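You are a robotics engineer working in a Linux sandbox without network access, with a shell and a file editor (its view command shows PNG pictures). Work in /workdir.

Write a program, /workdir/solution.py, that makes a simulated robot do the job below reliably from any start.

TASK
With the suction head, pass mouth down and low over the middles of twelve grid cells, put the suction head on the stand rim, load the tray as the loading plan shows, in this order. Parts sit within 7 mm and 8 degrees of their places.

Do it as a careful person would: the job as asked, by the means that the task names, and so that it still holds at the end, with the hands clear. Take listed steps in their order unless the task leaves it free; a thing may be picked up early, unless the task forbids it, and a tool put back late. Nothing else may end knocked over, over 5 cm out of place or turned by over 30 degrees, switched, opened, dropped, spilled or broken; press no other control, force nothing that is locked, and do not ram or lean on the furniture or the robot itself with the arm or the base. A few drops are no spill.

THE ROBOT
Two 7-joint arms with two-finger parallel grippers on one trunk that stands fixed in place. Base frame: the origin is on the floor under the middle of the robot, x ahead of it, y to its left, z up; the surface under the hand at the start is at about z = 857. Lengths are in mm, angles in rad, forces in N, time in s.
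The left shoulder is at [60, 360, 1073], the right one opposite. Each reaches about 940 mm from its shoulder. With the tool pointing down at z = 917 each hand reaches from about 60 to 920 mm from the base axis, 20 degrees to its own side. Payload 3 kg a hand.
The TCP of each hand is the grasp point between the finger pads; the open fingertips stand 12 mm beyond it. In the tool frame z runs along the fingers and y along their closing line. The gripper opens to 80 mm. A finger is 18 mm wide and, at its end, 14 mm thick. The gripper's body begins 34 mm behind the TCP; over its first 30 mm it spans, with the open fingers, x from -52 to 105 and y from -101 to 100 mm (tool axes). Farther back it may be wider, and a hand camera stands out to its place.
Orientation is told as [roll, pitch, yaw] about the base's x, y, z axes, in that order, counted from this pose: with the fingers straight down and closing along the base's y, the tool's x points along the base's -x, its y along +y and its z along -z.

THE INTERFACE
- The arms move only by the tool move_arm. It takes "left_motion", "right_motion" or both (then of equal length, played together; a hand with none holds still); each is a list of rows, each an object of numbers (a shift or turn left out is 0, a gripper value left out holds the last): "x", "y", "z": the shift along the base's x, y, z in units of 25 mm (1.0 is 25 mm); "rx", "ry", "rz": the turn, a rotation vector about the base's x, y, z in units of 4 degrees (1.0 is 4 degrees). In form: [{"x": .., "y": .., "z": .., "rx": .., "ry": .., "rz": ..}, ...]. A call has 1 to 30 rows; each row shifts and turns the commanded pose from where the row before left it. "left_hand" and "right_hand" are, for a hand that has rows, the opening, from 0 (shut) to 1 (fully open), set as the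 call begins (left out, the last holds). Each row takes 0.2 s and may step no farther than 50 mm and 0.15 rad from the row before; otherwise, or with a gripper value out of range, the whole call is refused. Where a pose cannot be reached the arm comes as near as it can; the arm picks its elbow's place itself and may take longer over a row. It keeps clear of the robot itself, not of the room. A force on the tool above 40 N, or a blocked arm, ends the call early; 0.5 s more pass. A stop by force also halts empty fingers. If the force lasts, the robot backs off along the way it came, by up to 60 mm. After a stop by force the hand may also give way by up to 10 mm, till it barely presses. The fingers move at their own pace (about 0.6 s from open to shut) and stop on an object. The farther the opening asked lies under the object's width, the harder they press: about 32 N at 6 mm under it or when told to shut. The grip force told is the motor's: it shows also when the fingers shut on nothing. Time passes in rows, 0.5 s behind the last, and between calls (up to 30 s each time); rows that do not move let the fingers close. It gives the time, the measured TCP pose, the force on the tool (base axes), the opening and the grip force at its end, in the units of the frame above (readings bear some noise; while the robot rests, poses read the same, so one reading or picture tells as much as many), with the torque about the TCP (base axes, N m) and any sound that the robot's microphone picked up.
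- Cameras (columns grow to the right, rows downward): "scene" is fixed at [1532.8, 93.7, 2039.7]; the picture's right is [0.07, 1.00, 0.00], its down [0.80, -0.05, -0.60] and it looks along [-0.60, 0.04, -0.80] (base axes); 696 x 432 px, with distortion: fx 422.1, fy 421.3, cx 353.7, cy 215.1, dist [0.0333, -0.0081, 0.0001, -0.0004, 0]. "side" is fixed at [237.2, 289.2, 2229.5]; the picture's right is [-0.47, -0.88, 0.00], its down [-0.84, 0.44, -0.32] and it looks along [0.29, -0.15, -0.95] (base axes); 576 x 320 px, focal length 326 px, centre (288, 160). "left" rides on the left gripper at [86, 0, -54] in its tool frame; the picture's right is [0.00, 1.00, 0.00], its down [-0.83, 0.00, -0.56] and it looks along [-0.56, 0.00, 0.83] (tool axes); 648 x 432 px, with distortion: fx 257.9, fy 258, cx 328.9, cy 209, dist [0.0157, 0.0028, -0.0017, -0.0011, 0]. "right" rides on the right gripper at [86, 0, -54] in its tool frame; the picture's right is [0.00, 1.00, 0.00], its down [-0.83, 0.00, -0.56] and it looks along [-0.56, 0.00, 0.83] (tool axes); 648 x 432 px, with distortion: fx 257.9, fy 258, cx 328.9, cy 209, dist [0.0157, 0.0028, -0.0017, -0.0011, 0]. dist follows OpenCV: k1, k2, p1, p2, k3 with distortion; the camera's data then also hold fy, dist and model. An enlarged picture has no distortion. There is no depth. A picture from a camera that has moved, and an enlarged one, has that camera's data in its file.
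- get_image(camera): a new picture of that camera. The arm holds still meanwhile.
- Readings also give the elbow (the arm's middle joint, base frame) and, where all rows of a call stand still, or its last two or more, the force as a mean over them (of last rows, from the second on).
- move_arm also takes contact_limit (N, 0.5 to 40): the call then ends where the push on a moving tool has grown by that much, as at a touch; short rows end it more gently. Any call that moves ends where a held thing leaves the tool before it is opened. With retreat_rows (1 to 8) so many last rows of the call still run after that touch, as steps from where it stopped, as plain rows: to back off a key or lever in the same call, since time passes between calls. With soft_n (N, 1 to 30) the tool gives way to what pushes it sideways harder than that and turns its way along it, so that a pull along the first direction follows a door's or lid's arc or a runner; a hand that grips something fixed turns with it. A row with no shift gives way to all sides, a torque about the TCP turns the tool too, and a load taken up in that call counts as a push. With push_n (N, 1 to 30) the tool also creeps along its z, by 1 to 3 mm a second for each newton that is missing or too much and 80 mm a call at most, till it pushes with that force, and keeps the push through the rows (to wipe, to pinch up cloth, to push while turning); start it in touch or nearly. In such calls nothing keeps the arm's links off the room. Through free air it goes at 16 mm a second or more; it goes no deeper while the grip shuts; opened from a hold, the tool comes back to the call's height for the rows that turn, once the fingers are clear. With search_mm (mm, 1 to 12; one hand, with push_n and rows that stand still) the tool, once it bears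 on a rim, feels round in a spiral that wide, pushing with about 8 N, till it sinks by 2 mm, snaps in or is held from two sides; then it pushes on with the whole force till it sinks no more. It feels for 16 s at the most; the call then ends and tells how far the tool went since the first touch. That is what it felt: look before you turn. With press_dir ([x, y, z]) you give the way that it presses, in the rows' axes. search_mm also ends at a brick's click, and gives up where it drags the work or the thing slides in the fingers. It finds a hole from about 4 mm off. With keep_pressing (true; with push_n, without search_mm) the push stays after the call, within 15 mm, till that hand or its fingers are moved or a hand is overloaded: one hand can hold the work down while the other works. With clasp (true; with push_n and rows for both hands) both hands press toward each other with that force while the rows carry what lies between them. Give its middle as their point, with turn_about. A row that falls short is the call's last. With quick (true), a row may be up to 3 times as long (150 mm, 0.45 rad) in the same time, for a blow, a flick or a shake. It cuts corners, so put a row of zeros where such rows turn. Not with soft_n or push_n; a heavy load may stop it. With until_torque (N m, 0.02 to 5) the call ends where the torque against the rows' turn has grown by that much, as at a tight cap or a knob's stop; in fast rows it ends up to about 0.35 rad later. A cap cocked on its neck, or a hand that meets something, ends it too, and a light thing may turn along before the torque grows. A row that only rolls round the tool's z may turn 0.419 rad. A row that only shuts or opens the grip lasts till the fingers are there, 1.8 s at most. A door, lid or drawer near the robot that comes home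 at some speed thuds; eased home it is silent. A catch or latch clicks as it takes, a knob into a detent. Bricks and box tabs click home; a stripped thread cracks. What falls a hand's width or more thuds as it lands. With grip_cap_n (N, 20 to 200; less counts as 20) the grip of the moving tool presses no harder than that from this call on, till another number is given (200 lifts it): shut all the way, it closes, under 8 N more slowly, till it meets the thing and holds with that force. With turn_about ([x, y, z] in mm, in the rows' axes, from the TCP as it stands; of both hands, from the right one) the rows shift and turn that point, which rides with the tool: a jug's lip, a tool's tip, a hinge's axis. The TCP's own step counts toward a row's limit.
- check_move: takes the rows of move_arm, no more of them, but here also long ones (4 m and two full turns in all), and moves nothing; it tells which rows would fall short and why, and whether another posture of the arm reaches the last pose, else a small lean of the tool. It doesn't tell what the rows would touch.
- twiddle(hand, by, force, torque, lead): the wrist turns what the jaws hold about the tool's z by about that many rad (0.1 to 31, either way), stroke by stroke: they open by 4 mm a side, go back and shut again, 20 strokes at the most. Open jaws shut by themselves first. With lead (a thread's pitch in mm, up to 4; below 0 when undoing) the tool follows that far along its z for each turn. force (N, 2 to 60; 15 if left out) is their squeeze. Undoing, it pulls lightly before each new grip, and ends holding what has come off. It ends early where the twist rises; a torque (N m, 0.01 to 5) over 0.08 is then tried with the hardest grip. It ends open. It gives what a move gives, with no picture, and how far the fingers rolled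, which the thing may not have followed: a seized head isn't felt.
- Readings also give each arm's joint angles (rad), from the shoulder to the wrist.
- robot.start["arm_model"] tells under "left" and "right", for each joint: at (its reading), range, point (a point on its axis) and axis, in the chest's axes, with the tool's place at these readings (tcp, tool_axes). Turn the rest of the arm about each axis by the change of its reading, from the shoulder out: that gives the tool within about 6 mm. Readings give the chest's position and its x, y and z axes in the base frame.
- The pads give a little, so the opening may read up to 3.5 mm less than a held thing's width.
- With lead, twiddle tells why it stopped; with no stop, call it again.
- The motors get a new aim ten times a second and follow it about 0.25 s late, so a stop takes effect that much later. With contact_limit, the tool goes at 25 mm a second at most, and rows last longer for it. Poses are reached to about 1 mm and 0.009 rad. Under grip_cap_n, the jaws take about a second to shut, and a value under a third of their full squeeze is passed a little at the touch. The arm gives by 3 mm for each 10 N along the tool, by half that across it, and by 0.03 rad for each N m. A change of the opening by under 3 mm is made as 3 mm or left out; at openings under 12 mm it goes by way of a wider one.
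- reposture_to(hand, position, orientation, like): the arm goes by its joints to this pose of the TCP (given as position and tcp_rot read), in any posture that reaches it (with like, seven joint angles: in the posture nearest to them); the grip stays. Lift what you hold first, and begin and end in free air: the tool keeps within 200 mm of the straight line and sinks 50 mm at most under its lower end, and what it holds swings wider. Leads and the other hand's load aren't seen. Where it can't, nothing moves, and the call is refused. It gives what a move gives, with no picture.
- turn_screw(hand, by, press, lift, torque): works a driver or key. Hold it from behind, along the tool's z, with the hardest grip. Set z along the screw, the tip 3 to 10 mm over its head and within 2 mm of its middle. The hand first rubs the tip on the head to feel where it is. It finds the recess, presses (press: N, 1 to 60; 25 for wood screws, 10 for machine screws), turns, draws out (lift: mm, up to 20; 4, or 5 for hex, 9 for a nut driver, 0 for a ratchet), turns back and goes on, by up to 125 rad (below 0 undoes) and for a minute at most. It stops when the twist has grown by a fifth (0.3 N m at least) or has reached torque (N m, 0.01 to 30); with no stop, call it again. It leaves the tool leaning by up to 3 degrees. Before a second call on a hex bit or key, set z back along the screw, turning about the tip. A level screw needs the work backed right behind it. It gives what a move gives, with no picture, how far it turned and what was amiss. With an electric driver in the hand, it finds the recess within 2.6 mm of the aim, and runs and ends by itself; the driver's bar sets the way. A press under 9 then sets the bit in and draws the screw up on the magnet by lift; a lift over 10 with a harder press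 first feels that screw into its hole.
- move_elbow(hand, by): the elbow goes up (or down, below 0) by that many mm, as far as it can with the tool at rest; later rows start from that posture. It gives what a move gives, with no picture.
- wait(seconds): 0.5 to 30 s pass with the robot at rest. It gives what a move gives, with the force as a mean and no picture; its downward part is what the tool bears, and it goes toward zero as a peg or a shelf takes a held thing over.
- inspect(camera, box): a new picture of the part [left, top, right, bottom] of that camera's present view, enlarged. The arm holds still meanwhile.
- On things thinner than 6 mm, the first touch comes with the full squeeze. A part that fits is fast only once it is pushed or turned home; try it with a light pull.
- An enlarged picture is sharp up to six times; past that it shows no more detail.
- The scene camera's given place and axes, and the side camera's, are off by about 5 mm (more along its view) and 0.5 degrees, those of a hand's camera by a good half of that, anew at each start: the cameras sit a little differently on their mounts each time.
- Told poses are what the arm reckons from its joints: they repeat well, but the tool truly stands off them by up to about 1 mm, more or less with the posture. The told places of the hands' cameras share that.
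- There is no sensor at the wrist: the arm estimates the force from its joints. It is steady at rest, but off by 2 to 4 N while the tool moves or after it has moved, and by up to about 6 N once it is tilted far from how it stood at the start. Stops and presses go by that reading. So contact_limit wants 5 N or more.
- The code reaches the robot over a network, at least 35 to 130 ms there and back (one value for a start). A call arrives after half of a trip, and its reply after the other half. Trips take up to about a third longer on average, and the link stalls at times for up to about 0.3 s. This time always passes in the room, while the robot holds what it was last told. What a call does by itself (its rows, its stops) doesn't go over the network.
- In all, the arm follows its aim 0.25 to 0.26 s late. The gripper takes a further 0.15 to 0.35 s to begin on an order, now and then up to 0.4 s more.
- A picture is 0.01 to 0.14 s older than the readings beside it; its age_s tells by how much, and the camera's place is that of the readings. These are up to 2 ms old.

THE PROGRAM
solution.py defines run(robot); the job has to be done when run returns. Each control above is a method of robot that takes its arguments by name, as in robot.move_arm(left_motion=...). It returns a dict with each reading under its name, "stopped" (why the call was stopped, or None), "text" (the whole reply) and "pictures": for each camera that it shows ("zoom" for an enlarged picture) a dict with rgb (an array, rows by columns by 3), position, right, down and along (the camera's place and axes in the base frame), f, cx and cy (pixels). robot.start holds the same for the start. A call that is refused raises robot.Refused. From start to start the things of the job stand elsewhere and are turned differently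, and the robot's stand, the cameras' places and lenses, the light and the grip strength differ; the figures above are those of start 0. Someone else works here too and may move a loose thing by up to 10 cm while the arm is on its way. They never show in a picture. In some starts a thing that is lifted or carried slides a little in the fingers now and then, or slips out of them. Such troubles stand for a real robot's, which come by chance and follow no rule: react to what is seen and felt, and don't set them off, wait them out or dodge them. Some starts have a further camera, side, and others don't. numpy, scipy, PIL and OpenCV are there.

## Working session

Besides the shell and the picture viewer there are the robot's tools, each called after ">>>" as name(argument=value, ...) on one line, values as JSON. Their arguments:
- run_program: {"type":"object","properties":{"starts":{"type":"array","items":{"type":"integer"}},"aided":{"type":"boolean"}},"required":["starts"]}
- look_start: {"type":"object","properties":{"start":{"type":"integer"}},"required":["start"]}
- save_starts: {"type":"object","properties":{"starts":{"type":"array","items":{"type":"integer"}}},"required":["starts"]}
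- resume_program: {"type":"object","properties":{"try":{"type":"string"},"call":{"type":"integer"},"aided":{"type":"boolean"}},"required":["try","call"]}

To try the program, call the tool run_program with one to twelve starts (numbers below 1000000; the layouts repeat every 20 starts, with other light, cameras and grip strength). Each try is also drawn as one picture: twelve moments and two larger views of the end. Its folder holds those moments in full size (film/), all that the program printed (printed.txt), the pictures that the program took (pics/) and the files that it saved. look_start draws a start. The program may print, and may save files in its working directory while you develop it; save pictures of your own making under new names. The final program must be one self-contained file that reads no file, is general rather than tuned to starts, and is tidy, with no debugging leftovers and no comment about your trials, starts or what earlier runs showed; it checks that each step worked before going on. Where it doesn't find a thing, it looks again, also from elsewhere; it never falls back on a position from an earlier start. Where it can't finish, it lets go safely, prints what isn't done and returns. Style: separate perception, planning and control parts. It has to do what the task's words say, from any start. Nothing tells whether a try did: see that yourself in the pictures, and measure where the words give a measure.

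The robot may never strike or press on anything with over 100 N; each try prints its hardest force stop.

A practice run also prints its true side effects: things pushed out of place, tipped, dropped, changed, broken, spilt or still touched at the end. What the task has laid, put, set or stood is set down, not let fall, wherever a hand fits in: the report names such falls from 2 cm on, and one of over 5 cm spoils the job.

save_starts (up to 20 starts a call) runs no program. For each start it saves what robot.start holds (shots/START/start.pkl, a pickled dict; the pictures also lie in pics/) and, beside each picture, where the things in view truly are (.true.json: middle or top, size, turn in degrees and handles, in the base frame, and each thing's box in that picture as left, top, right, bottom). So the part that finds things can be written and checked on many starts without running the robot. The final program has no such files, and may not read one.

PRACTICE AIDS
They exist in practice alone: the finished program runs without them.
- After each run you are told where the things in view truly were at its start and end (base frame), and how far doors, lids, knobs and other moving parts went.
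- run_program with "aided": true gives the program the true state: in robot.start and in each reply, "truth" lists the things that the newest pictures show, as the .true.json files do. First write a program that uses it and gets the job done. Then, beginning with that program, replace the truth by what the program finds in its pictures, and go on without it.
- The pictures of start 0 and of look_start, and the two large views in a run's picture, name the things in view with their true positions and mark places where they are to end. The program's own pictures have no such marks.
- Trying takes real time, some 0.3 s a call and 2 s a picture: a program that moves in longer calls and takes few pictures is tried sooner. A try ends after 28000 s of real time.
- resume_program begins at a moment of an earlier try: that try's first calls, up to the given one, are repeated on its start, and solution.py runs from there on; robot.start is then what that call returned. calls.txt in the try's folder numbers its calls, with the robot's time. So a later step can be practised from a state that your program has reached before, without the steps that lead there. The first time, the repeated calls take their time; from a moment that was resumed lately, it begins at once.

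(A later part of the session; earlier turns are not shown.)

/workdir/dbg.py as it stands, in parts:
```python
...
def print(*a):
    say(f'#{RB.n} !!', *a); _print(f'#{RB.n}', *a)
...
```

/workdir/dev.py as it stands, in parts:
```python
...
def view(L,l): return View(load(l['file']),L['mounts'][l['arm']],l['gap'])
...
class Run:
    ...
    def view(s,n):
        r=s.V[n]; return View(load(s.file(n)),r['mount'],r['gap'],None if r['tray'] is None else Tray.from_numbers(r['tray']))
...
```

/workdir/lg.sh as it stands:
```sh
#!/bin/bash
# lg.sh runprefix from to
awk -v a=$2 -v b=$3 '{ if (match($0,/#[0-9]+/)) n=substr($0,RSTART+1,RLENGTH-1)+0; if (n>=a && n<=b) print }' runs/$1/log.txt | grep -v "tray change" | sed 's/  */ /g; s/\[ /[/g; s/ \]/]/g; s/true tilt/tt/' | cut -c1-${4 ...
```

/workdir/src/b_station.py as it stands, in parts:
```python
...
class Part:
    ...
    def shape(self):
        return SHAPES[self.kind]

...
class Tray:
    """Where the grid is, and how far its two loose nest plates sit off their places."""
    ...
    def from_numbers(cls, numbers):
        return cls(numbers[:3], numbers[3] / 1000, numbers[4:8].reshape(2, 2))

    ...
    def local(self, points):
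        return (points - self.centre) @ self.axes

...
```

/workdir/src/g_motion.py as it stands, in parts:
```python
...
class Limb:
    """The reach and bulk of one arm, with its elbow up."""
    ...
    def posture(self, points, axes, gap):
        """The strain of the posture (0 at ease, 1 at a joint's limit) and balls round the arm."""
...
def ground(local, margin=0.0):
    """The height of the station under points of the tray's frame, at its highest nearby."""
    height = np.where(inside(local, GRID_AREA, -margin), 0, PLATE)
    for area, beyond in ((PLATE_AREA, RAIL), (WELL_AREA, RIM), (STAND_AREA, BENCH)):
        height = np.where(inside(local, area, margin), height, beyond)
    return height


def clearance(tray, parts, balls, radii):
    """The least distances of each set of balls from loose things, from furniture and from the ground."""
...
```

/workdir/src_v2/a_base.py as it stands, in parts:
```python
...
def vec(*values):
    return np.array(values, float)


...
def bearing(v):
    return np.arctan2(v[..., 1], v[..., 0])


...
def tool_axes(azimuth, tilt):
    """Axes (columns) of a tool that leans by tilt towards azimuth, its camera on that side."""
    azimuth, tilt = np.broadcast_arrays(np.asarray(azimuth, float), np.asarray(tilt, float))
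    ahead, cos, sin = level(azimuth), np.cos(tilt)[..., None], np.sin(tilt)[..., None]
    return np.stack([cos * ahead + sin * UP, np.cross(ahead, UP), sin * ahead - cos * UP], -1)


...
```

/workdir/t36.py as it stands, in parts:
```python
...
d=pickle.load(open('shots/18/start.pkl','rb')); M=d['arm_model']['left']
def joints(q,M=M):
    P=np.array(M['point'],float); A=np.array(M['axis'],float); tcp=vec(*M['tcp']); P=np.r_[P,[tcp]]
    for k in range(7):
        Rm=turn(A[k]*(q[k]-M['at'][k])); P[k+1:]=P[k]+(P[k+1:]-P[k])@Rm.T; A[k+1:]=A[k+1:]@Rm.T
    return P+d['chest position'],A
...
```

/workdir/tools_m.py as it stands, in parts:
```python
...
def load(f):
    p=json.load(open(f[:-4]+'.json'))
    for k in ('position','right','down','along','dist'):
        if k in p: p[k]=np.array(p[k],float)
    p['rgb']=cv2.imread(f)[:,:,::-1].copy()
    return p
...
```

>>> run_program(starts=[44,46,49,50,52,56,58])

```text
start 44: the program ran to its end; ended at 982 s after 421 calls; force stops 0; side effects: none; picture: runs/021_start44/film.png
truly, at the start (base frame, mm): suction head middle [793.0, -19.0, 870.0], turned 171.0 degrees; steel cell grid middle [802.0, 151.0, 817.0], turned -90.0 degrees; stand rim top [850.0, -122.0, 860.0], turned -90.0 degrees; aluminium blank middle [471.0, 625.0, 903.0], turned 101.0 degrees; aluminium blank middle [814.0, 681.0, 900.0], turned 53.0 degrees; aluminium blank middle [717.0, 480.0, 900.0], turned -121.0 degrees; aluminium blank middle [837.0, 578.0, 900.0], turned -128.0 degrees; aluminium blank middle [462.0, 503.0, 903.0], turned -162.0 degrees; aluminium blank middle [670.0, 707.0, 900.0], turned -99.0 degrees; brass blank middle [586.0, 490.0, 900.0], turned 151.0 degrees; brass blank middle [787.0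, 493.0, 900.0], turned 90.0 degrees; machined bush middle [348.0, -479.0, 899.0], turned -46.0 degrees; machined bush middle [563.0, -497.0, 902.0], turned -96.0 degrees; machined bush middle [444.0, -516.0, 899.0], turned -132.0 degrees; square cover plate middle [466.0, 512.0, 871.0], turned -59.0 degrees; square cover plate middle [522.0, -235.0, 871.0], turned -89.0 degrees
truly, at the end (base frame, mm): suction head middle [850.0, -121.0, 890.0], turned 147.0 degrees; steel cell grid middle [802.0, 152.0, 817.0], turned -90.0 degrees; stand rim top [850.0, -122.0, 860.0], turned -90.0 degrees; aluminium blank middle [636.0, 119.0, 825.0], turned -88.0 degrees; aluminium blank middle [771.0, 118.0, 825.0], turned 34.0 degrees; aluminium blank middle [771.0, 53.0, 825.0], turned -155.0 degrees; aluminium blank middle [704.0, 53.0, 825.0], turned -170.0 degrees; aluminium blank middle [704.0, 118.0, 825.0], turned 43.0 degrees; aluminium blank middle [636.0, 54.0, 825.0], turned -45.0 degrees; brass blank middle [636.0, 183.0, 825.0], turned -177.0 degrees; brass blank middle [703.0, 183.0, 825.0], turned 133.0 degrees; machined bush middle [833.0, 120.0, 824.0], turned 21.0 degrees; machined bush middle [900.0, 54.0, 824.0], turned -69.0 degrees; machined bush middle [833.0, 53.0, 824.0], turned 16.0 degrees; square cover plate middle [484.0, 624.0, 871.0], turned -89.0 degrees; square cover plate middle [466.0, 512.0, 871.0], turned -59.0 degrees
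truly, parts that move: vent button slides from 0 (shut) to 3 (open) mm: -0 at the start, -0 to -0 on the way, -0 at the end; gauge carriage slides from 0 (shut) to 85 (open) mm: 0 at the start, 0 to 0 on the way, 0 at the end; gauge power key slides from 0 (shut) to 2 (open) mm: -0 at the start, -0 to -0 on the way, -0 at the end; abrasive disc turns from 0 (shut) to 360 (open) degrees: 0 at the start, 0 to 0 on the way, 0 at the end; sliding carrier plate slides from 0 (shut) to 240 (open) mm: 0 at the start, 0 to 0 on the way, 0 at the end; gauge plunger slides from 0 (shut) to 25 (open) mm: -0 at the start, -0 to -0 on the way, -0 at the end
#224 the aluminium blank slipped out
#298 the aluminium blank slipped out
#377 the aluminium blank slipped out
#419 done

start 46: the program ran to its end; ended at 860 s after 379 calls; force stops 0; side effects: none; picture: runs/021_start46/film.png
truly, at the start (base frame, mm): suction head middle [665.0, -259.0, 890.0], turned -99.0 degrees; steel cell grid middle [802.0, 51.0, 817.0], turned -90.0 degrees; stand rim top [850.0, -222.0, 860.0], turned -90.0 degrees; aluminium blank middle [823.0, 521.0, 900.0], turned 70.0 degrees; aluminium blank middle [487.0, 536.0, 903.0], turned -2.0 degrees; aluminium blank middle [775.0, 630.0, 900.0], turned -127.0 degrees; aluminium blank middle [750.0, 407.0, 900.0], turned 65.0 degrees; aluminium blank middle [497.0, 426.0, 903.0], turned -175.0 degrees; aluminium blank middle [874.0, 457.0, 900.0], turned 89.0 degrees; brass blank middle [837.0, 659.0, 900.0], turned 156.0 degrees; brass blank middle [696.0, 623.0, 900.0], turned -134.0 degrees; machined bush middle [480.0, -708.0, 899.0], turned -55.0 degrees; machined bush middle [430.0, -572.0, 899.0], turned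 11.0 degrees; machined bush middle [415.0, -645.0, 899.0], turned 79.0 degrees; vent button middle [665.0, -259.0, 922.0], slid to -0.0 (shut 0.0, open 3.0); square cover plate middle [522.0, -335.0, 871.0], turned -89.0 degrees
truly, at the end (base frame, mm): suction head middle [851.0, -224.0, 890.0], turned -99.0 degrees; steel cell grid middle [802.0, 51.0, 817.0], turned -90.0 degrees; stand rim top [850.0, -222.0, 860.0], turned -90.0 degrees; aluminium blank middle [637.0, -46.0, 825.0], turned 23.0 degrees; aluminium blank middle [636.0, 18.0, 825.0], turned -147.0 degrees; aluminium blank middle [771.0, 19.0, 825.0], turned 149.0 degrees; aluminium blank middle [771.0, -47.0, 825.0], turned 31.0 degrees; aluminium blank middle [704.0, 20.0, 825.0], turned 53.0 degrees; aluminium blank middle [704.0, -46.0, 825.0], turned 55.0 degrees; brass blank middle [702.0, 80.0, 825.0], turned 135.0 degrees; brass blank middle [638.0, 81.0, 825.0], turned 170.0 degrees; machined bush middle [833.0, 20.0, 824.0], turned 51.0 degrees; machined bush middle [901.0, -46.0, 824.0], turned 153.0 degrees; machined bush middle [833.0, -46.0, 824.0], turned -139.0 degrees; square cover plate middle [462.0, 540.0, 871.0], turned -107.0 degrees; red-ringed short bush middle [600.0, -673.0, 902.0], turned -90.0 degrees
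truly, parts that move: vent button slides from 0 (shut) to 3 (open) mm: -0 at the start, -0 to -0 on the way, -0 at the end; sliding carrier plate slides from 0 (shut) to 240 (open) mm: 0 at the start, 0 to 0 on the way, 0 at the end; gauge carriage slides from 0 (shut) to 85 (open) mm: 0 at the start, 0 to 0 on the way, 0 at the end; gauge power key slides from 0 (shut) to 2 (open) mm: -0 at the start, -0 to -0 on the way, -0 at the end; gauge plunger slides from 0 (shut) to 25 (open) mm: -0 at the start, -0 to -0 on the way, -0 at the end; abrasive disc turns from 0 (shut) to 360 (open) degrees: 0 at the start, 0 to 0 on the way, 0 at the end
#183 the aluminium blank is not where it was
#240 the brass blank slipped out
#379 done

start 49: the program ran to its end; ended at 789 s after 344 calls; force stops 0; side effects: none; picture: runs/021_start49/film.png
truly, at the start (base frame, mm): suction head middle [735.0, -169.0, 890.0], turned -132.0 degrees; steel cell grid middle [802.0, 101.0, 817.0], turned -90.0 degrees; stand rim top [850.0, -172.0, 860.0], turned -90.0 degrees; aluminium blank middle [839.0, 504.0, 900.0], turned -4.0 degrees; aluminium blank middle [718.0, 443.0, 900.0], turned -88.0 degrees; aluminium blank middle [537.0, 437.0, 902.0], turned 17.0 degrees; aluminium blank middle [880.0, 607.0, 900.0], turned 98.0 degrees; aluminium blank middle [817.0, 618.0, 900.0], turned 167.0 degrees; aluminium blank middle [563.0, 683.0, 900.0], turned -121.0 degrees; brass blank middle [671.0, 651.0, 900.0], turned 139.0 degrees; brass blank middle [800.0, 723.0, 900.0], turned -39.0 degrees; machined bush middle [551.0, -640.0, 902.0], turned -97.0 degrees; machined bush middle [429.0, -602.0, 899.0], turned 179.0 degrees; machined bush middle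 [466.0, -509.0, 899.0], turned 16.0 degrees; vent button middle [735.0, -169.0, 922.0], slid to -0.0 (shut 0.0, open 3.0); square cover plate middle [522.0, -285.0, 871.0], turned -89.0 degrees
truly, at the end (base frame, mm): suction head middle [850.0, -175.0, 890.0], turned -135.0 degrees; steel cell grid middle [802.0, 101.0, 817.0], turned -90.0 degrees; stand rim top [850.0, -172.0, 860.0], turned -90.0 degrees; aluminium blank middle [704.0, 3.0, 825.0], turned -43.0 degrees; aluminium blank middle [772.0, 4.0, 825.0], turned -122.0 degrees; aluminium blank middle [772.0, 68.0, 825.0], turned -112.0 degrees; aluminium blank middle [636.0, 4.0, 825.0], turned 124.0 degrees; aluminium blank middle [704.0, 68.0, 825.0], turned 107.0 degrees; aluminium blank middle [636.0, 69.0, 825.0], turned 162.0 degrees; brass blank middle [637.0, 130.0, 825.0], turned 162.0 degrees; brass blank middle [703.0, 132.0, 825.0], turned -33.0 degrees; machined bush middle [834.0, 4.0, 824.0], turned -42.0 degrees; machined bush middle [833.0, 68.0, 824.0], turned -33.0 degrees; machined bush middle [900.0, 4.0, 824.0], turned 139.0 degrees; square cover plate middle [517.0, 585.0, 871.0], turned -93.0 degrees; red-ringed short bush middle [618.0, -648.0, 902.0], turned -97.0 degrees
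truly, parts that move: vent button slides from 0 (shut) to 3 (open) mm: -0 at the start, -0 to -0 on the way, -0 at the end; sliding carrier plate slides from 0 (shut) to 240 (open) mm: 0 at the start, 0 to 0 on the way, 0 at the end; gauge carriage slides from 0 (shut) to 85 (open) mm: 0 at the start, 0 to 0 on the way, 0 at the end; gauge plunger slides from 0 (shut) to 25 (open) mm: -0 at the start, -0 to -0 on the way, -0 at the end; gauge power key slides from 0 (shut) to 2 (open) mm: -0 at the start, -0 to -0 on the way, -0 at the end; abrasive disc turns from 0 (shut) to 360 (open) degrees: 0 at the start, 0 to 0 on the way, 0 at the end
#232 the brass blank is not where it was
#306 no clear way for the brass blank
#344 done

start 50: the program ran to its end; ended at 810 s after 354 calls; force stops 0; side effects: none; picture: runs/021_start50/film.png
truly, at the start (base frame, mm): suction head middle [792.0, -110.0, 890.0], turned -70.0 degrees; steel cell grid middle [802.0, 152.0, 817.0], turned -90.0 degrees; stand rim top [850.0, -122.0, 860.0], turned -90.0 degrees; aluminium blank middle [631.0, 707.0, 900.0], turned -118.0 degrees; aluminium blank middle [537.0, 526.0, 902.0], turned 148.0 degrees; aluminium blank middle [525.0, 620.0, 902.0], turned -87.0 degrees; aluminium blank middle [829.0, 531.0, 900.0], turned 19.0 degrees; aluminium blank middle [737.0, 562.0, 903.0], turned -90.0 degrees; aluminium blank middle [828.0, 611.0, 900.0], turned -146.0 degrees; brass blank middle [845.0, 675.0, 900.0], turned 5.0 degrees; brass blank middle [657.0, 490.0, 900.0], turned 128.0 degrees; machined bush middle [470.0, -543.0, 899.0], turned 144.0 degrees; machined bush middle [379.0, -541.0, 899.0], turned -16.0 degrees; machined bush middle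 [614.0, -526.0, 902.0], turned -84.0 degrees; square cover plate middle [522.0, -235.0, 871.0], turned -89.0 degrees; square cover plate middle [496.0, 526.0, 871.0], turned -86.0 degrees
truly, at the end (base frame, mm): suction head middle [852.0, -123.0, 890.0], turned -69.0 degrees; steel cell grid middle [802.0, 152.0, 817.0], turned -90.0 degrees; stand rim top [850.0, -122.0, 860.0], turned -90.0 degrees; aluminium blank middle [637.0, 119.0, 825.0], turned 171.0 degrees; aluminium blank middle [704.0, 54.0, 825.0], turned 116.0 degrees; aluminium blank middle [637.0, 55.0, 825.0], turned -127.0 degrees; aluminium blank middle [772.0, 54.0, 825.0], turned -16.0 degrees; aluminium blank middle [772.0, 119.0, 825.0], turned -68.0 degrees; aluminium blank middle [704.0, 118.0, 825.0], turned -145.0 degrees; brass blank middle [636.0, 181.0, 825.0], turned 29.0 degrees; brass blank middle [704.0, 182.0, 825.0], turned 163.0 degrees; machined bush middle [832.0, 54.0, 824.0], turned -86.0 degrees; machined bush middle [833.0, 119.0, 824.0], turned 155.0 degrees; machined bush middle [900.0, 55.0, 824.0], turned -26.0 degrees; square cover plate middle [484.0, 657.0, 871.0], turned -91.0 degrees; square cover plate middle [496.0, 526.0, 871.0], turned -86.0 degrees
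truly, parts that move: vent button slides from 0 (shut) to 3 (open) mm: -0 at the start, -0 to -0 on the way, -0 at the end; sliding carrier plate slides from 0 (shut) to 240 (open) mm: 0 at the start, 0 to 0 on the way, 0 at the end; gauge carriage slides from 0 (shut) to 85 (open) mm: 0 at the start, 0 to 0 on the way, 0 at the end; gauge power key slides from 0 (shut) to 2 (open) mm: -0 at the start, -0 to -0 on the way, -0 at the end; gauge plunger slides from 0 (shut) to 25 (open) mm: -0 at the start, -0 to -0 on the way, -0 at the end; abrasive disc turns from 0 (shut) to 360 (open) degrees: 0 at the start, 0 to 0 on the way, 0 at the end
#354 done

start 52: the program ran to its end; ended at 761 s after 337 calls; force stops 0; side effects: none; picture: runs/021_start52/film.png
truly, at the start (base frame, mm): suction head middle [661.0, -149.0, 890.0], turned 148.0 degrees; steel cell grid middle [802.0, 102.0, 817.0], turned -90.0 degrees; stand rim top [850.0, -172.0, 860.0], turned -90.0 degrees; aluminium blank middle [727.0, 683.0, 900.0], turned -178.0 degrees; aluminium blank middle [467.0, 662.0, 900.0], turned -78.0 degrees; aluminium blank middle [754.0, 623.0, 900.0], turned -34.0 degrees; aluminium blank middle [620.0, 644.0, 900.0], turned 88.0 degrees; aluminium blank middle [833.0, 520.0, 900.0], turned -56.0 degrees; aluminium blank middle [857.0, 675.0, 900.0], turned 55.0 degrees; brass blank middle [639.0, 431.0, 900.0], turned -85.0 degrees; brass blank middle [824.0, 599.0, 900.0], turned 72.0 degrees; machined bush middle [357.0, -559.0, 899.0], turned 99.0 degrees; machined bush middle [467.0, -555.0, 899.0], turned -174.0 degrees; machined bush middle [613.0, -585.0, 902.0], turned -91.0 degrees; vent button middle [661.0, -149.0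, 922.0], slid to -0.0 (shut 0.0, open 3.0); square cover plate middle [522.0, -285.0, 871.0], turned -89.0 degrees
truly, at the end (base frame, mm): suction head middle [849.0, -173.0, 890.0], turned 142.0 degrees; steel cell grid middle [802.0, 101.0, 817.0], turned -90.0 degrees; stand rim top [850.0, -172.0, 860.0], turned -90.0 degrees; aluminium blank middle [704.0, 69.0, 825.0], turned 11.0 degrees; aluminium blank middle [636.0, 3.0, 825.0], turned -146.0 degrees; aluminium blank middle [771.0, 69.0, 825.0], turned -117.0 degrees; aluminium blank middle [704.0, 3.0, 825.0], turned 32.0 degrees; aluminium blank middle [772.0, 4.0, 825.0], turned -94.0 degrees; aluminium blank middle [637.0, 69.0, 825.0], turned 70.0 degrees; brass blank middle [703.0, 132.0, 825.0], turned -43.0 degrees; brass blank middle [638.0, 132.0, 825.0], turned 97.0 degrees; machined bush middle [832.0, 68.0, 824.0], turned -86.0 degrees; machined bush middle [833.0, 4.0, 824.0], turned -43.0 degrees; machined bush middle [901.0, 4.0, 824.0], turned 2.0 degrees; square cover plate middle [517.0, 585.0, 871.0], turned -93.0 degrees; red-ringed short bush middle [613.0, -650.0, 902.0], turned -91.0 degrees
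truly, parts that move: vent button slides from 0 (shut) to 3 (open) mm: -0 at the start, -0 to -0 on the way, -0 at the end; sliding carrier plate slides from 0 (shut) to 240 (open) mm: 0 at the start, 0 to 0 on the way, 0 at the end; gauge carriage slides from 0 (shut) to 85 (open) mm: 0 at the start, 0 to 0 on the way, 0 at the end; gauge power key slides from 0 (shut) to 2 (open) mm: -0 at the start, -0 to -0 on the way, -0 at the end; abrasive disc turns from 0 (shut) to 360 (open) degrees: 0 at the start, 0 to 0 on the way, 0 at the end; gauge plunger slides from 0 (shut) to 25 (open) mm: -0 at the start, -0 to -0 on the way, -0 at the end
#192 the aluminium blank is not where it was
#337 done

start 56: the program ran to its end; ended at 768 s after 338 calls; force stops 0; side effects: none; picture: runs/021_start56/film.png
truly, at the start (base frame, mm): suction head middle [785.0, -229.0, 890.0], turned 5.0 degrees; steel cell grid middle [802.0, 51.0, 817.0], turned -90.0 degrees; stand rim top [850.0, -222.0, 860.0], turned -90.0 degrees; aluminium blank middle [730.0, 390.0, 900.0], turned -31.0 degrees; aluminium blank middle [556.0, 644.0, 900.0], turned 61.0 degrees; aluminium blank middle [495.0, 516.0, 903.0], turned 165.0 degrees; aluminium blank middle [731.0, 594.0, 900.0], turned -91.0 degrees; aluminium blank middle [816.0, 566.0, 900.0], turned 13.0 degrees; aluminium blank middle [637.0, 604.0, 900.0], turned 119.0 degrees; brass blank middle [833.0, 645.0, 900.0], turned 153.0 degrees; brass blank middle [741.0, 666.0, 900.0], turned 121.0 degrees; machined bush middle [368.0, -636.0, 899.0], turned -103.0 degrees; machined bush middle [500.0, -551.0, 899.0], turned -96.0 degrees; machined bush middle [448.0, -613.0, 899.0], turned 75.0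 degrees; square cover plate middle [515.0, 435.0, 871.0], turned -88.0 degrees; blank carrier middle [670.0, 495.0, 876.0], turned -90.0 degrees
truly, at the end (base frame, mm): suction head middle [850.0, -225.0, 890.0], turned 5.0 degrees; steel cell grid middle [802.0, 51.0, 817.0], turned -90.0 degrees; stand rim top [850.0, -222.0, 860.0], turned -90.0 degrees; aluminium blank middle [772.0, -46.0, 825.0], turned -64.0 degrees; aluminium blank middle [637.0, 18.0, 825.0], turned -17.0 degrees; aluminium blank middle [704.0, -47.0, 825.0], turned 38.0 degrees; aluminium blank middle [704.0, 18.0, 825.0], turned -172.0 degrees; aluminium blank middle [770.0, 18.0, 825.0], turned -51.0 degrees; aluminium blank middle [636.0, -47.0, 825.0], turned 61.0 degrees; brass blank middle [704.0, 82.0, 825.0], turned 132.0 degrees; brass blank middle [637.0, 80.0, 825.0], turned 95.0 degrees; machined bush middle [833.0, 19.0, 824.0], turned 63.0 degrees; machined bush middle [901.0, -46.0, 824.0], turned 17.0 degrees; machined bush middle [833.0, -46.0, 824.0], turned -155.0 degrees; square cover plate middle [505.0, 543.0, 871.0], turned -102.0 degrees; gauge power key middle [675.0, 770.0, 1021.0], slid to -0.0 (shut 0.0, open 2.0)
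truly, parts that move: vent button slides from 0 (shut) to 3 (open) mm: -0 at the start, -0 to -0 on the way, -0 at the end; sliding carrier plate slides from 0 (shut) to 240 (open) mm: 0 at the start, 0 to 0 on the way, 0 at the end; gauge carriage slides from 0 (shut) to 85 (open) mm: 0 at the start, 0 to 0 on the way, 0 at the end; gauge power key slides from 0 (shut) to 2 (open) mm: -0 at the start, -0 to -0 on the way, -0 at the end; abrasive disc turns from 0 (shut) to 360 (open) degrees: 0 at the start, 0 to 0 on the way, 0 at the end; gauge plunger slides from 0 (shut) to 25 (open) mm: -0 at the start, -0 to -0 on the way, -0 at the end
#297 no clear way for the brass blank
#337 done

start 58: the program ran to its end; ended at 910 s after 430 calls; force stops 0; side effects: none; picture: runs/021_start58/film.png
truly, at the start (base frame, mm): suction head middle [693.0, -468.0, 890.0], turned 178.0 degrees; steel cell grid middle [802.0, -198.0, 817.0], turned -90.0 degrees; stand rim top [850.0, -472.0, 860.0], turned -90.0 degrees; aluminium blank middle [542.0, 215.0, 902.0], turned -51.0 degrees; aluminium blank middle [798.0, 245.0, 900.0], turned 115.0 degrees; aluminium blank middle [862.0, 453.0, 900.0], turned 58.0 degrees; aluminium blank middle [861.0, 372.0, 900.0], turned 129.0 degrees; aluminium blank middle [806.0, 161.0, 900.0], turned 178.0 degrees; aluminium blank middle [747.0, 362.0, 900.0], turned -148.0 degrees; brass blank middle [890.0, 240.0, 900.0], turned -125.0 degrees; brass blank middle [537.0, 382.0, 900.0], turned 126.0 degrees; machined bush middle [533.0, -923.0, 902.0], turned -90.0 degrees; machined bush middle [500.0, -806.0, 899.0], turned -110.0 degrees; machined bush middle [418.0, -878.0, 899.0], turned 54.0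 degrees; square cover plate middle [512.0, 175.0, 871.0], turned -91.0 degrees; vent button middle [693.0, -468.0, 922.0], slid to -0.0 (shut 0.0, open 3.0)
truly, at the end (base frame, mm): suction head middle [850.0, -472.0, 890.0], turned 179.0 degrees; steel cell grid middle [802.0, -199.0, 817.0], turned -90.0 degrees; stand rim top [850.0, -472.0, 860.0], turned -90.0 degrees; aluminium blank middle [705.0, -298.0, 825.0], turned -113.0 degrees; aluminium blank middle [773.0, -232.0, 825.0], turned 89.0 degrees; aluminium blank middle [705.0, -233.0, 825.0], turned -40.0 degrees; aluminium blank middle [637.0, -232.0, 825.0], turned 106.0 degrees; aluminium blank middle [773.0, -298.0, 825.0], turned 104.0 degrees; aluminium blank middle [637.0, -297.0, 825.0], turned 122.0 degrees; brass blank middle [703.0, -168.0, 825.0], turned -179.0 degrees; brass blank middle [637.0, -168.0, 825.0], turned 18.0 degrees; machined bush middle [833.0, -297.0, 824.0], turned -35.0 degrees; machined bush middle [901.0, -297.0, 824.0], turned -60.0 degrees; machined bush middle [833.0, -232.0, 824.0], turned 119.0 degrees; press lever middle [714.0, 686.0, 1143.0], turned to -0.0 degrees (shut 0.0, open 70.0); marker pen middle [530.0, 600.0, 879.0], turned -98.0 degrees
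truly, parts that move: vent button slides from 0 (shut) to 3 (open) mm: -0 at the start, -0 to -0 on the way, -0 at the end; sliding carrier plate slides from 0 (shut) to 240 (open) mm: 0 at the start, 0 to 0 on the way, 0 at the end; gauge carriage slides from 0 (shut) to 85 (open) mm: 0 at the start, 0 to 0 on the way, 0 at the end; gauge power key slides from 0 (shut) to 2 (open) mm: -0 at the start, -0 to -0 on the way, -0 at the end; gauge plunger slides from 0 (shut) to 25 (open) mm: -0 at the start, -0 to -0 on the way, -0 at the end; press lever turns from 0 (shut) to 70 (open) degrees: -0 at the start, -0 to -0 on the way, -0 at the end; abrasive disc turns from 0 (shut) to 360 (open) degrees: 0 at the start, 0 to 0 on the way, 0 at the end
#241 the aluminium blank is not where it was
#312 the aluminium blank does not go into its cell
#430 done
```

```bash
cd /workdir; grep -n "PICK" runs/021_start58/log.txt | cut -c1-140 | tail -8; ./lg.sh 021_start58 268 335 190 | grep -v "tray change"
```

```text
118:#234 t512 PICK left alumi top[747.  362.4 928.8] lean 0 tilt 0.75 swing 0.8 hold 0.75 cost 1.8
123:#250 t544 PICK left brass top[889.6 240.9 928.9] lean 0 tilt 0.80 swing 0.4 hold 0.80 cost 2.0
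132:#267 t581 PICK left alumi top[860.8 372.4 928.8] lean 0 tilt 0.85 swing 0.6 hold 0.85 cost 3.2
166:#320 t674 PICK left alumi top[415.9  -6.3 929.4] lean 0 tilt 0.50 swing 0.0 hold 0.50 cost 0.3
175:#337 t704 PICK left brass top[536.8 382.5 928.7] lean 0 tilt 0.50 swing 1.1 hold 0.50 cost 0.8
184:#356 t742 PICK left alumi top[861.4 453.8 928.5] lean 0 tilt 1.00 swing 1.1 hold 1.00 cost 6.5
194:#376 t787 PICK right alumi top[416.3  -4.  929.6] lean 0 tilt 0.50 swing 0.8 hold 0.50 cost 0.9
205:#397 t833 PICK left alumi top[746.7 362.3 928.5] lean 0 tilt 0.65 swing 0.7 hold 0.65 cost 1.9
 #270 review alumi top[860.8 372.4 928.8] lean 0 
 #272 review alumi top[860.9 372.2 928.7] lean 0 
 #275 hold 0.84 side 0.1 top[3.1 0.1 1.] s0.52 gap 34.4 foot[13.1 539.5 77.9] lean 0 q3 -0.3 
 #275 INSERT (0, 3) seat[-164.7 -96.5 -45.]
 #278 hold 0.84 side 0.0 top[3. -0.3 1.1] s0.42 gap 34.4 foot[-192.7 -54.5 11.] lean 0 q3 0.4 
 #280 STOP stopped in row 5 (left hand): the arm was blocked; the commanded pose is now the measured one
 #281 hold 0.84 side 0.1 top[3. -0.1 0.9] s0.55 gap 34.4 foot[-162.6 -97.7 -29.4] lean 0 q3 0.5 
 #284 hold 0.84 side 0.1 top[2.9 -0.4 1.1] s0.41 gap 34.4 foot[-193.6 -55.7 10.4] lean 0 q3 0.4 
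 #286 STOP stopped in row 5 (left hand): the arm was blocked (forearm on something outside); the commanded pose is now the measured one
 #287 hold 0.84 side 0.1 top[3. -0.1 1.] s0.55 gap 34.4 foot[-162.8 -97.5 -29.5] lean 0 q3 0.5 
 #290 hold 0.84 side 0.1 top[3. -0.1 1.3] s0.40 gap 34.4 foot[-194. -55.9 11.] lean 0 q3 0.4 
 #292 STOP stopped in row 4 (left hand): the arm was blocked (forearm on something outside); the commanded pose is now the measured one
 #293 hold 0.84 side 0.1 top[2.9 -0. 1.1] s0.54 gap 34.4 foot[-162.8 -98.5 -30.1] lean 0 q3 0.5 
 #296 hold 0.84 side 0.1 top[2.8 -0.1 1.4] s0.41 gap 34.4 foot[-193.1 -55.4 11.] lean 1 q3 0.4 
 #298 STOP stopped in row 4 (left hand): the arm was blocked; the commanded pose is now the measured one
 #299 hold 0.84 side 0.2 top[2.7 -0. 1.2] s0.55 gap 34.4 foot[-166.2 -94.5 -31.2] lean 0 q3 0.5 
 #302 hold 0.84 side 0.2 top[2.7 -0. 1.4] s0.43 gap 34.4 foot[-193.9 -55.8 11.] lean 0 q3 0.4 
 #304 STOP stopped in row 5 (left hand): the arm was blocked; the commanded pose is now the measured one
 #305 hold 0.84 side 0.2 top[2.8 -0.1 1.3] s0.54 gap 34.4 foot[-159.9 -96.3 -30.1] lean 1 q3 0.5 
 #308 hold 0.84 side 0.2 top[2.8 -0. 1.5] s0.40 gap 34.4 foot[-194.5 -56.4 11.8] lean 0 q3 0.4 
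 #310 STOP stopped in row 4 (left hand): the arm was blocked; the commanded pose is now the measured one
 #311 hold 0.84 side 0.2 top[2.7 -0. 1.3] s0.55 gap 34.4 foot[-165.7 -97.2 -30.8] lean 0 q3 0.5 
#312 !! the aluminium blank does not go into its cell
 #312 SET at [416.6 -5.4 869.5] tilt 0.84
 #314 hold 0.84 side 0.2 top[2.6 0.1 1.4] s0.55 gap 34.4 foot[-384.7 194.9 54.6] lean 0 q3 -0.0 
 #316 STOP stopped in row 5 (left hand): the force on the tool changed by as much as was asked; the commanded pose now lies on the row's line
 #320 released off[-0.7 -0.9 -0.1] lean 0 
#320 t674 PICK left alumi top[415.9 -6.3 929.4] lean 0 tilt 0.50 swing 0.0 hold 0.50 cost 0.3
 #323 review alumi top[416.3 -6.8 929.4] lean 1 
 #325 review alumi top[416.2 -6.5 929.4] lean 1 
 #328 hold 0.51 side 0.1 top[0.9 0.1 -1.5] s0.40 gap 34.4 foot[-386.1 194.6 54.4] lean 0 q3 -0.4 
 #328 INSERT (0, 2) seat[-164.9 -31.3 -45.]
 #330 hold 0.50 side 0.0 top[0.9 0. -1.6] s0.53 gap 34.4 foot[-199.3 4.5 10.7] lean 0 q3 -0.2 
 #333 hold 0.51 side -0.1 top[1.1 -0. -1.8] s0.43 gap 34.4 foot[-165. -31.3 -41.2] lean 0 q3 -0.2 
```

```bash
cd /workdir && grep -n "280\|286" runs/021_start58/calls.txt | head -4 | cut -c1-300; ls runs/021_start58/film | head -30; cat > t43.py <<'E'
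from dev import *
R=Run('021_start58')
for n in (278,281,287):
    v=R.view(n); r=R.V[n]; tray=Tray.from_numbers(r['tray']); limb=Limb(1,vec(60,360,1073))
    print(n,np.round(r['q'],2).tolist(),'elbow',r['elbow'],tray.local(np.array(r['elbow'])),'tcp',tray.local(v.tool_point))
    st,balls,radii=limb.posture(v.tool_point,v.tool_axes,35)
    loc=tray.local(balls)
    print(' strain',st,[round(float(c),1) for c in clearance(tray,[],balls,radii)])
    for b,rr in list(zip(loc,radii))[-9:]: print('   ',b,rr,ground(b),round(b[2]-rr-ground(b)))
E
python t43.py; ls t*.py | tail -50 | tr '\n' ' '; grep -l "arm_model" t*.py
```

```text
125:125 286.1 s move_arm
280:280 612.4 s move_arm
286:286 621.7 s move_arm
00_0s.png
01_23s.png
02_49s.png
03_97s.png
04_195s.png
05_247s.png
06_314s.png
07_393s.png
08_490s.png
09_619s.png
10_767s.png
11_910s.png
278 [0.43, 0.96, 0.4, 1.41, -1.19, 0.03, -2.38] elbow [320.9, 203.9, 1192.1] [-481.3  403.5  352.4] tcp [-194.9  -52.3   69.4]
 strain 0.33066104723962036 [99.0, 99.0, 37.1]
    [-251.7   26.5  155.8] 55.0 -7.0 108
    [-285.4   73.1  207. ] 62.0 -7.0 152
    [-384.1   35.7  176.1] 58.0 30.0 88
    [-372.8   82.6  140.8] 58.0 30.0 53
    [-335.7  126.7  125.1] 58.0 30.0 37
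    [-283.8  155.   133.5] 58.0 -7.0 82
    [-232.3  159.1  163.5] 58.0 -7.0 113
    [-386.   180.2  207.2] 70.0 30.0 107
    [-446.4  244.5  273. ] 65.0 30.0 178
281 [0.47, 1.24, 0.52, 1.06, -1.07, 0.14, -2.63] elbow [327.9, 177.0, 1106.9] [-473.8  377.3  267.1] tcp [-164.7  -95.4   28.9]
 strain 0.24198146959639297 [99.0, 99.0, 10.9]
    [-221.9  -16.4  114.9] 55.0 0.0 60
    [-255.8   30.3  165.8] 62.0 -7.0 111
    [-354.4   -6.6  134.1] 58.0 30.0 46
    [-342.5   40.3   98.9] 58.0 30.0 11
    [-305.1   84.2   83.5] 58.0 6.0 20
    [-253.1  112.2   92.4] 58.0 -7.0 41
    [-201.9  116.1  122.9] 58.0 0.0 65
    [-359.6  143.7  155. ] 70.0 30.0 55
    [-423.9  213.9  210. ] 65.0 30.0 115
287 [0.47, 1.24, 0.53, 1.07, -1.06, 0.14, -2.64] elbow [327.9, 177.2, 1108.1] [-473.5  377.2  268.5] tcp [-164.9  -95.2   28.9]
 strain 0.23259210719422457 [99.0, 99.0, 11.3]
    [-221.7  -16.   115. ] 55.0 0.0 60
    [-255.4   30.8  166. ] 62.0 -7.0 111
    [-354.2   -5.9  134.5] 58.0 30.0 47
    [-342.3   40.9   99.3] 58.0 30.0 11
    [-304.8   84.7   83.8] 58.0 -7.0 33
    [-252.7  112.7   92.5] 58.0 -7.0 42
    [-201.4  116.5  122.9] 58.0 0.0 65
    [-359.3  144.   155.4] 70.0 30.0 55
    [-423.6  214.1  210.6] 65.0 30.0 116
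t1.py t10.py t11.py t12.py t13.py t14.py t15.py t16.py t17.py t18.py t19.py t2.py t20.py t21.py t22.py t23.py t24.py t25.py t26.py t27.py t28.py t29.py t2b.py t3.py t30.py t31.py t32.py t33.py t34.py t35.py t36.py t37.py t38.py t39.py t4.py t40.py t41.py t42.py t43.py t5.py t6.py t7.py t8.py t9.py tools_m.py t36.py
```

```bash
cd /workdir && cat t36.py | head -40
```

```text
from dev import *
d=pickle.load(open('shots/18/start.pkl','rb')); M=d['arm_model']['left']
def joints(q,M=M):
    P=np.array(M['point'],float); A=np.array(M['axis'],float); tcp=vec(*M['tcp']); P=np.r_[P,[tcp]]
    for k in range(7):
        Rm=turn(A[k]*(q[k]-M['at'][k])); P[k+1:]=P[k]+(P[k+1:]-P[k])@Rm.T; A[k+1:]=A[k+1:]@Rm.T
    return P+d['chest position'],A
if __name__=='__main__':
    P,A=joints([0.569, 1.176, 0.361, 1.101, -0.934, 0.175, -2.543]); print(P); np.set_printoptions(precision=2); print(A)
    L=Limb(1,vec(60,360,1073)); s,b,r=L.posture(vec(635.2,-291.4,859.8),tool_axes(2.295-np.pi,0.784),34); print(s,b[-6:],r[-6:])
    print(joints(M['at'])[0])
```

```bash
cd /workdir && python - <<'E'
import cv2
im=cv2.imread('runs/021_start58/film/09_619s.png'); print(im.shape)
h,w=im.shape[:2]
cv2.imwrite('v/a.png',cv2.resize(im,None,fx=1.5,fy=1.5,interpolation=cv2.INTER_CUBIC))
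E
```

```text
(400, 640, 3)
```

View /workdir/v/a.png

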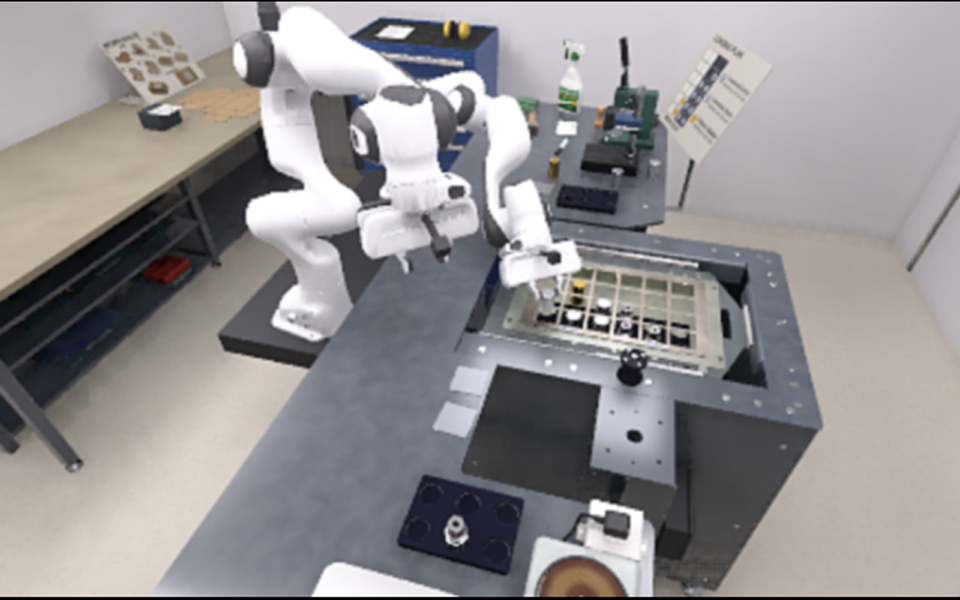

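```bash
cd /workdir && cat > t44.py <<'E'
from t36 import *
def bulge(q,name,sign):
    P,A=joints(q,d['arm_model'][name])
    # wrist centre: point on axis 6 nearest to axis 5
    a5,a6=A[4],A[5]; w=P[5]+a6*((P[4]-P[5])@a6)
    f=a5*np.sign(a5@(w-P[3])); e=np.cross(f,a6); t=np.linspace(0,2*np.pi,24)[:,None]
    rim=np.cos(t)*f+np.sin(t)*e
    return w,np.r_[w+sign*a6*120+45*rim, w+sign*a6*80+55*rim, [w+sign*a6*125-f*s for s in (40,80)]]
if __name__=='__main__':
  tray=Tray(vec(801.7,-199.5,840),0,np.zeros((2,2)))
  for q in ([0.47, 1.24, 0.52, 1.06, -1.07, 0.14, -2.63],[0.569, 1.176, 0.361, 1.101, -0.934, 0.175, -2.543]):
    for sign in (1,-1):
        w,b=bulge(q,'left',sign); l=tray.local(b); c=l[:,2]-ground(l); k=l[:,2].argmin()
        print(sign,tray.local(w),l[k],l[c.argmin()],c.min().round(1))
E
python t44.py
```

```text
1 [-246.3   97.6  110.7] [-153.7  117.8   90. ] [-153.7  117.8   90. ] 90.0
-1 [-246.3   97.6  110.7] [-335.9   67.1   24.2] [-335.9   67.1   24.2] -5.8
1 [-259.8   88.7  115.3] [-167.5  112.    96.5] [-167.5  112.    96.5] 96.5
-1 [-259.8   88.7  115.3] [-348.2   61.9   26.4] [-348.2   61.9   26.4] -3.6
```

```bash
cd /workdir && cat > t45.py <<'E'
from t44 import *
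rows=[]
for f in sorted(glob.glob('runs/01[89]_start*/views.pkl')+glob.glob('runs/02*_start*/views.pkl')):
    for r in pickle.load(open(f,'rb')):
        if r['tray'] is None: continue
        tray=Tray.from_numbers(r['tray']); q=r['q']; w,b=bulge(q,r['arm'],-1); l=tray.local(b); c=(l[:,2]-ground(l,5)).min()
        P,A=joints(q,d['arm_model'][r['arm']]); z=A[6]*np.sign(A[6]@(P[7]-P[6]))
        parts=[Part(*p) for p in r['parts']]
        cp,cf,_=clearance(tray,parts,b,np.zeros(len(b)))
        limb=Limb(1 if r['arm']=='left' else -1,vec(60,360 if r['arm']=='left' else -360,1073))
        tilt=np.arccos(-z[2]); az=bearing(z); st,balls,radii=limb.posture(P[7],tool_axes(az,tilt),35)
        m=clearance(tray,parts,balls[-7:],radii[-7:])
        rows.append((min(c,cp,cf),f.split('/')[1],r['n'],r['arm'],np.round([c,cp,cf]).tolist(),'model',np.round([m[2],m[0],m[1]]).tolist(),np.round(q[2:6],2).tolist(),round(tilt,2),round(float(limb.side*((az-bearing(P[7]-limb.shoulder)+np.pi)%(2*np.pi)-np.pi)),2)))
rows.sort(key=lambda r:r[0]); seen=Counter()
for r in rows[:150]:
    seen[r[1],r[2]//40]+=1
    if seen[r[1],r[2]//40]==1: print(*r[1:])
E
python t45.py | head -40
```

```text
021_start58 281 left [-8.0, 99.0, 99.0] model [11.0, 97.0, 99.0] [0.52, 1.06, -1.07, 0.14] 0.85 -0.09
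018_start9 278 left [-5.0, 99.0, 99.0] model [0.0, 99.0, 99.0] [-1.21, 1.94, 0.69, 0.6] 0.78 1.2
019_start3 313 left [2.0, 99.0, 99.0] model [3.0, 99.0, 99.0] [-1.17, 1.8, 0.48, 0.69] 0.79 1.3
018_start18 295 left [4.0, 99.0, 99.0] model [17.0, 99.0, 99.0] [0.41, 1.07, -0.92, 0.24] 0.75 -0.0
018_start4 98 left [7.0, 78.0, 99.0] model [22.0, 57.0, 99.0] [-0.01, 0.77, -0.98, -0.12] 1.14 -0.0
021_start49 255 left [8.0, 99.0, 99.0] model [-2.0, 99.0, 99.0] [-1.07, 1.71, 0.17, 0.77] 0.83 1.4
018_start18 277 left [8.0, 99.0, 99.0] model [1.0, 99.0, 99.0] [0.43, 1.34, -0.97, -0.03] 0.84 -0.2
019_start3 274 left [75.0, 17.0, 99.0] model [63.0, 9.0, 99.0] [-0.05, 1.94, 0.18, 0.06] 0.51 0.01
021_start58 263 left [17.0, 99.0, 99.0] model [32.0, 99.0, 99.0] [0.2, 1.32, -1.07, 0.04] 0.79 0.01
018_start4 70 left [23.0, 99.0, 99.0] model [13.0, 99.0, 99.0] [-0.93, 1.59, -0.37, 1.15] 1.17 1.59
021_start49 114 right [61.0, 24.0, 99.0] model [20.0, 22.0, 99.0] [0.45, 0.61, -0.97, 0.33] 0.85 0.1
018_start9 114 right [60.0, 25.0, 99.0] model [19.0, 23.0, 99.0] [0.43, 0.62, -0.95, 0.32] 0.85 0.1
021_start46 116 right [61.0, 26.0, 99.0] model [41.0, 20.0, 99.0] [0.49, 0.84, -0.84, 0.35] 0.74 -0.0
021_start52 120 right [62.0, 27.0, 99.0] model [33.0, 22.0, 99.0] [0.59, 0.56, -1.02, 0.44] 0.79 0.1
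021_start50 70 left [27.0, 99.0, 99.0] model [46.0, 99.0, 99.0] [-1.24, 2.28, 0.58, 0.29] 0.84 1.0
021_start56 115 right [41.0, 27.0, 99.0] model [41.0, 20.0, 99.0] [0.1, 0.91, -0.21, 0.24] 0.74 -0.0
018_start16 115 right [62.0, 27.0, 99.0] model [43.0, 21.0, 99.0] [0.49, 0.84, -0.83, 0.36] 0.73 -0.0
018_start4 344 right [69.0, 27.0, 99.0] model [54.0, 24.0, 99.0] [0.74, 0.95, -0.84, 0.53] 0.59 -0.21
019_start3 86 right [74.0, 29.0, 99.0] model [71.0, 26.0, 99.0] [0.33, 1.24, -0.18, 0.43] 0.5 -0.3
021_start58 414 left [31.0, 99.0, 99.0] model [37.0, 99.0, 99.0] [0.39, 1.03, -0.69, 0.35] 0.66 -0.01
020_start42 115 right [76.0, 32.0, 99.0] model [53.0, 29.0, 99.0] [0.55, 0.95, -0.94, 0.39] 0.69 0.01
020_start47 284 left [32.0, 99.0, 99.0] model [43.0, 99.0, 99.0] [0.09, 1.8, -0.7, -0.0] 0.61 0.01
018_start16 121 right [72.0, 33.0, 99.0] model [64.0, 29.0, 99.0] [0.53, 0.73, -0.75, 0.52] 0.64 0.0
020_start48 115 right [70.0, 34.0, 99.0] model [53.0, 28.0, 99.0] [0.41, 0.99, -0.74, 0.34] 0.68 -0.0
020_start42 283 left [34.0, 99.0, 99.0] model [54.0, 99.0, 99.0] [0.56, 1.87, -1.26, 0.1] 0.6 -0.2
021_start50 334 left [35.0, 99.0, 99.0] model [39.0, 99.0, 99.0] [-0.98, 2.17, -0.08, 0.34] 0.67 1.11
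020_start47 138 right [68.0, 36.0, 99.0] model [65.0, 34.0, 99.0] [0.24, 0.98, -0.43, 0.35] 0.65 0.01
020_start41 115 right [68.0, 36.0, 99.0] model [62.0, 33.0, 99.0] [0.24, 0.98, -0.42, 0.35] 0.65 0.0
020_start51 115 right [74.0, 36.0, 99.0] model [63.0, 31.0, 99.0] [0.43, 0.95, -0.69, 0.42] 0.64 -0.01
021_start50 149 left [37.0, 99.0, 99.0] model [35.0, 99.0, 99.0] [0.45, 0.87, -0.83, 0.32] 0.75 0.01
019_start3 208 left [77.0, 37.0, 99.0] model [93.0, 46.0, 99.0] [0.14, 1.68, -0.35, 0.19] 0.5 0.01
021_start44 194 left [39.0, 99.0, 99.0] model [46.0, 99.0, 99.0] [-0.09, 1.48, -0.75, 0.08] 0.7 0.21
021_start58 364 left [62.0, 39.0, 99.0] model [4.0, 33.0, 63.0] [-0.54, 1.26, -0.74, 0.84] 1.0 1.11
018_start4 139 left [39.0, 99.0, 99.0] model [37.0, 99.0, 99.0] [0.46, 0.88, -0.84, 0.33] 0.74 0.01
019_start12 87 right [88.0, 39.0, 99.0] model [90.0, 17.0, 99.0] [0.22, 1.1, -0.32, 0.48] 0.5 -0.01
020_start45 130 right [81.0, 41.0, 99.0] model [72.0, 37.0, 99.0] [0.48, 0.92, -0.71, 0.49] 0.6 -0.0
021_start44 155 left [42.0, 99.0, 99.0] model [37.0, 99.0, 99.0] [0.39, 0.9, -0.72, 0.3] 0.73 -0.0
021_start52 288 left [42.0, 99.0, 99.0] model [1.0, 99.0, 99.0] [-0.73, 1.89, -0.53, 0.67] 0.8 1.3
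020_start48 279 left [42.0, 99.0, 99.0] model [12.0, 99.0, 99.0] [-0.64, 1.68, -0.43, 0.72] 0.74 1.3
020_start45 282 left [43.0, 99.0, 99.0] model [55.0, 99.0, 99.0] [0.55, 1.72, -1.2, 0.27] 0.56 0.0
```

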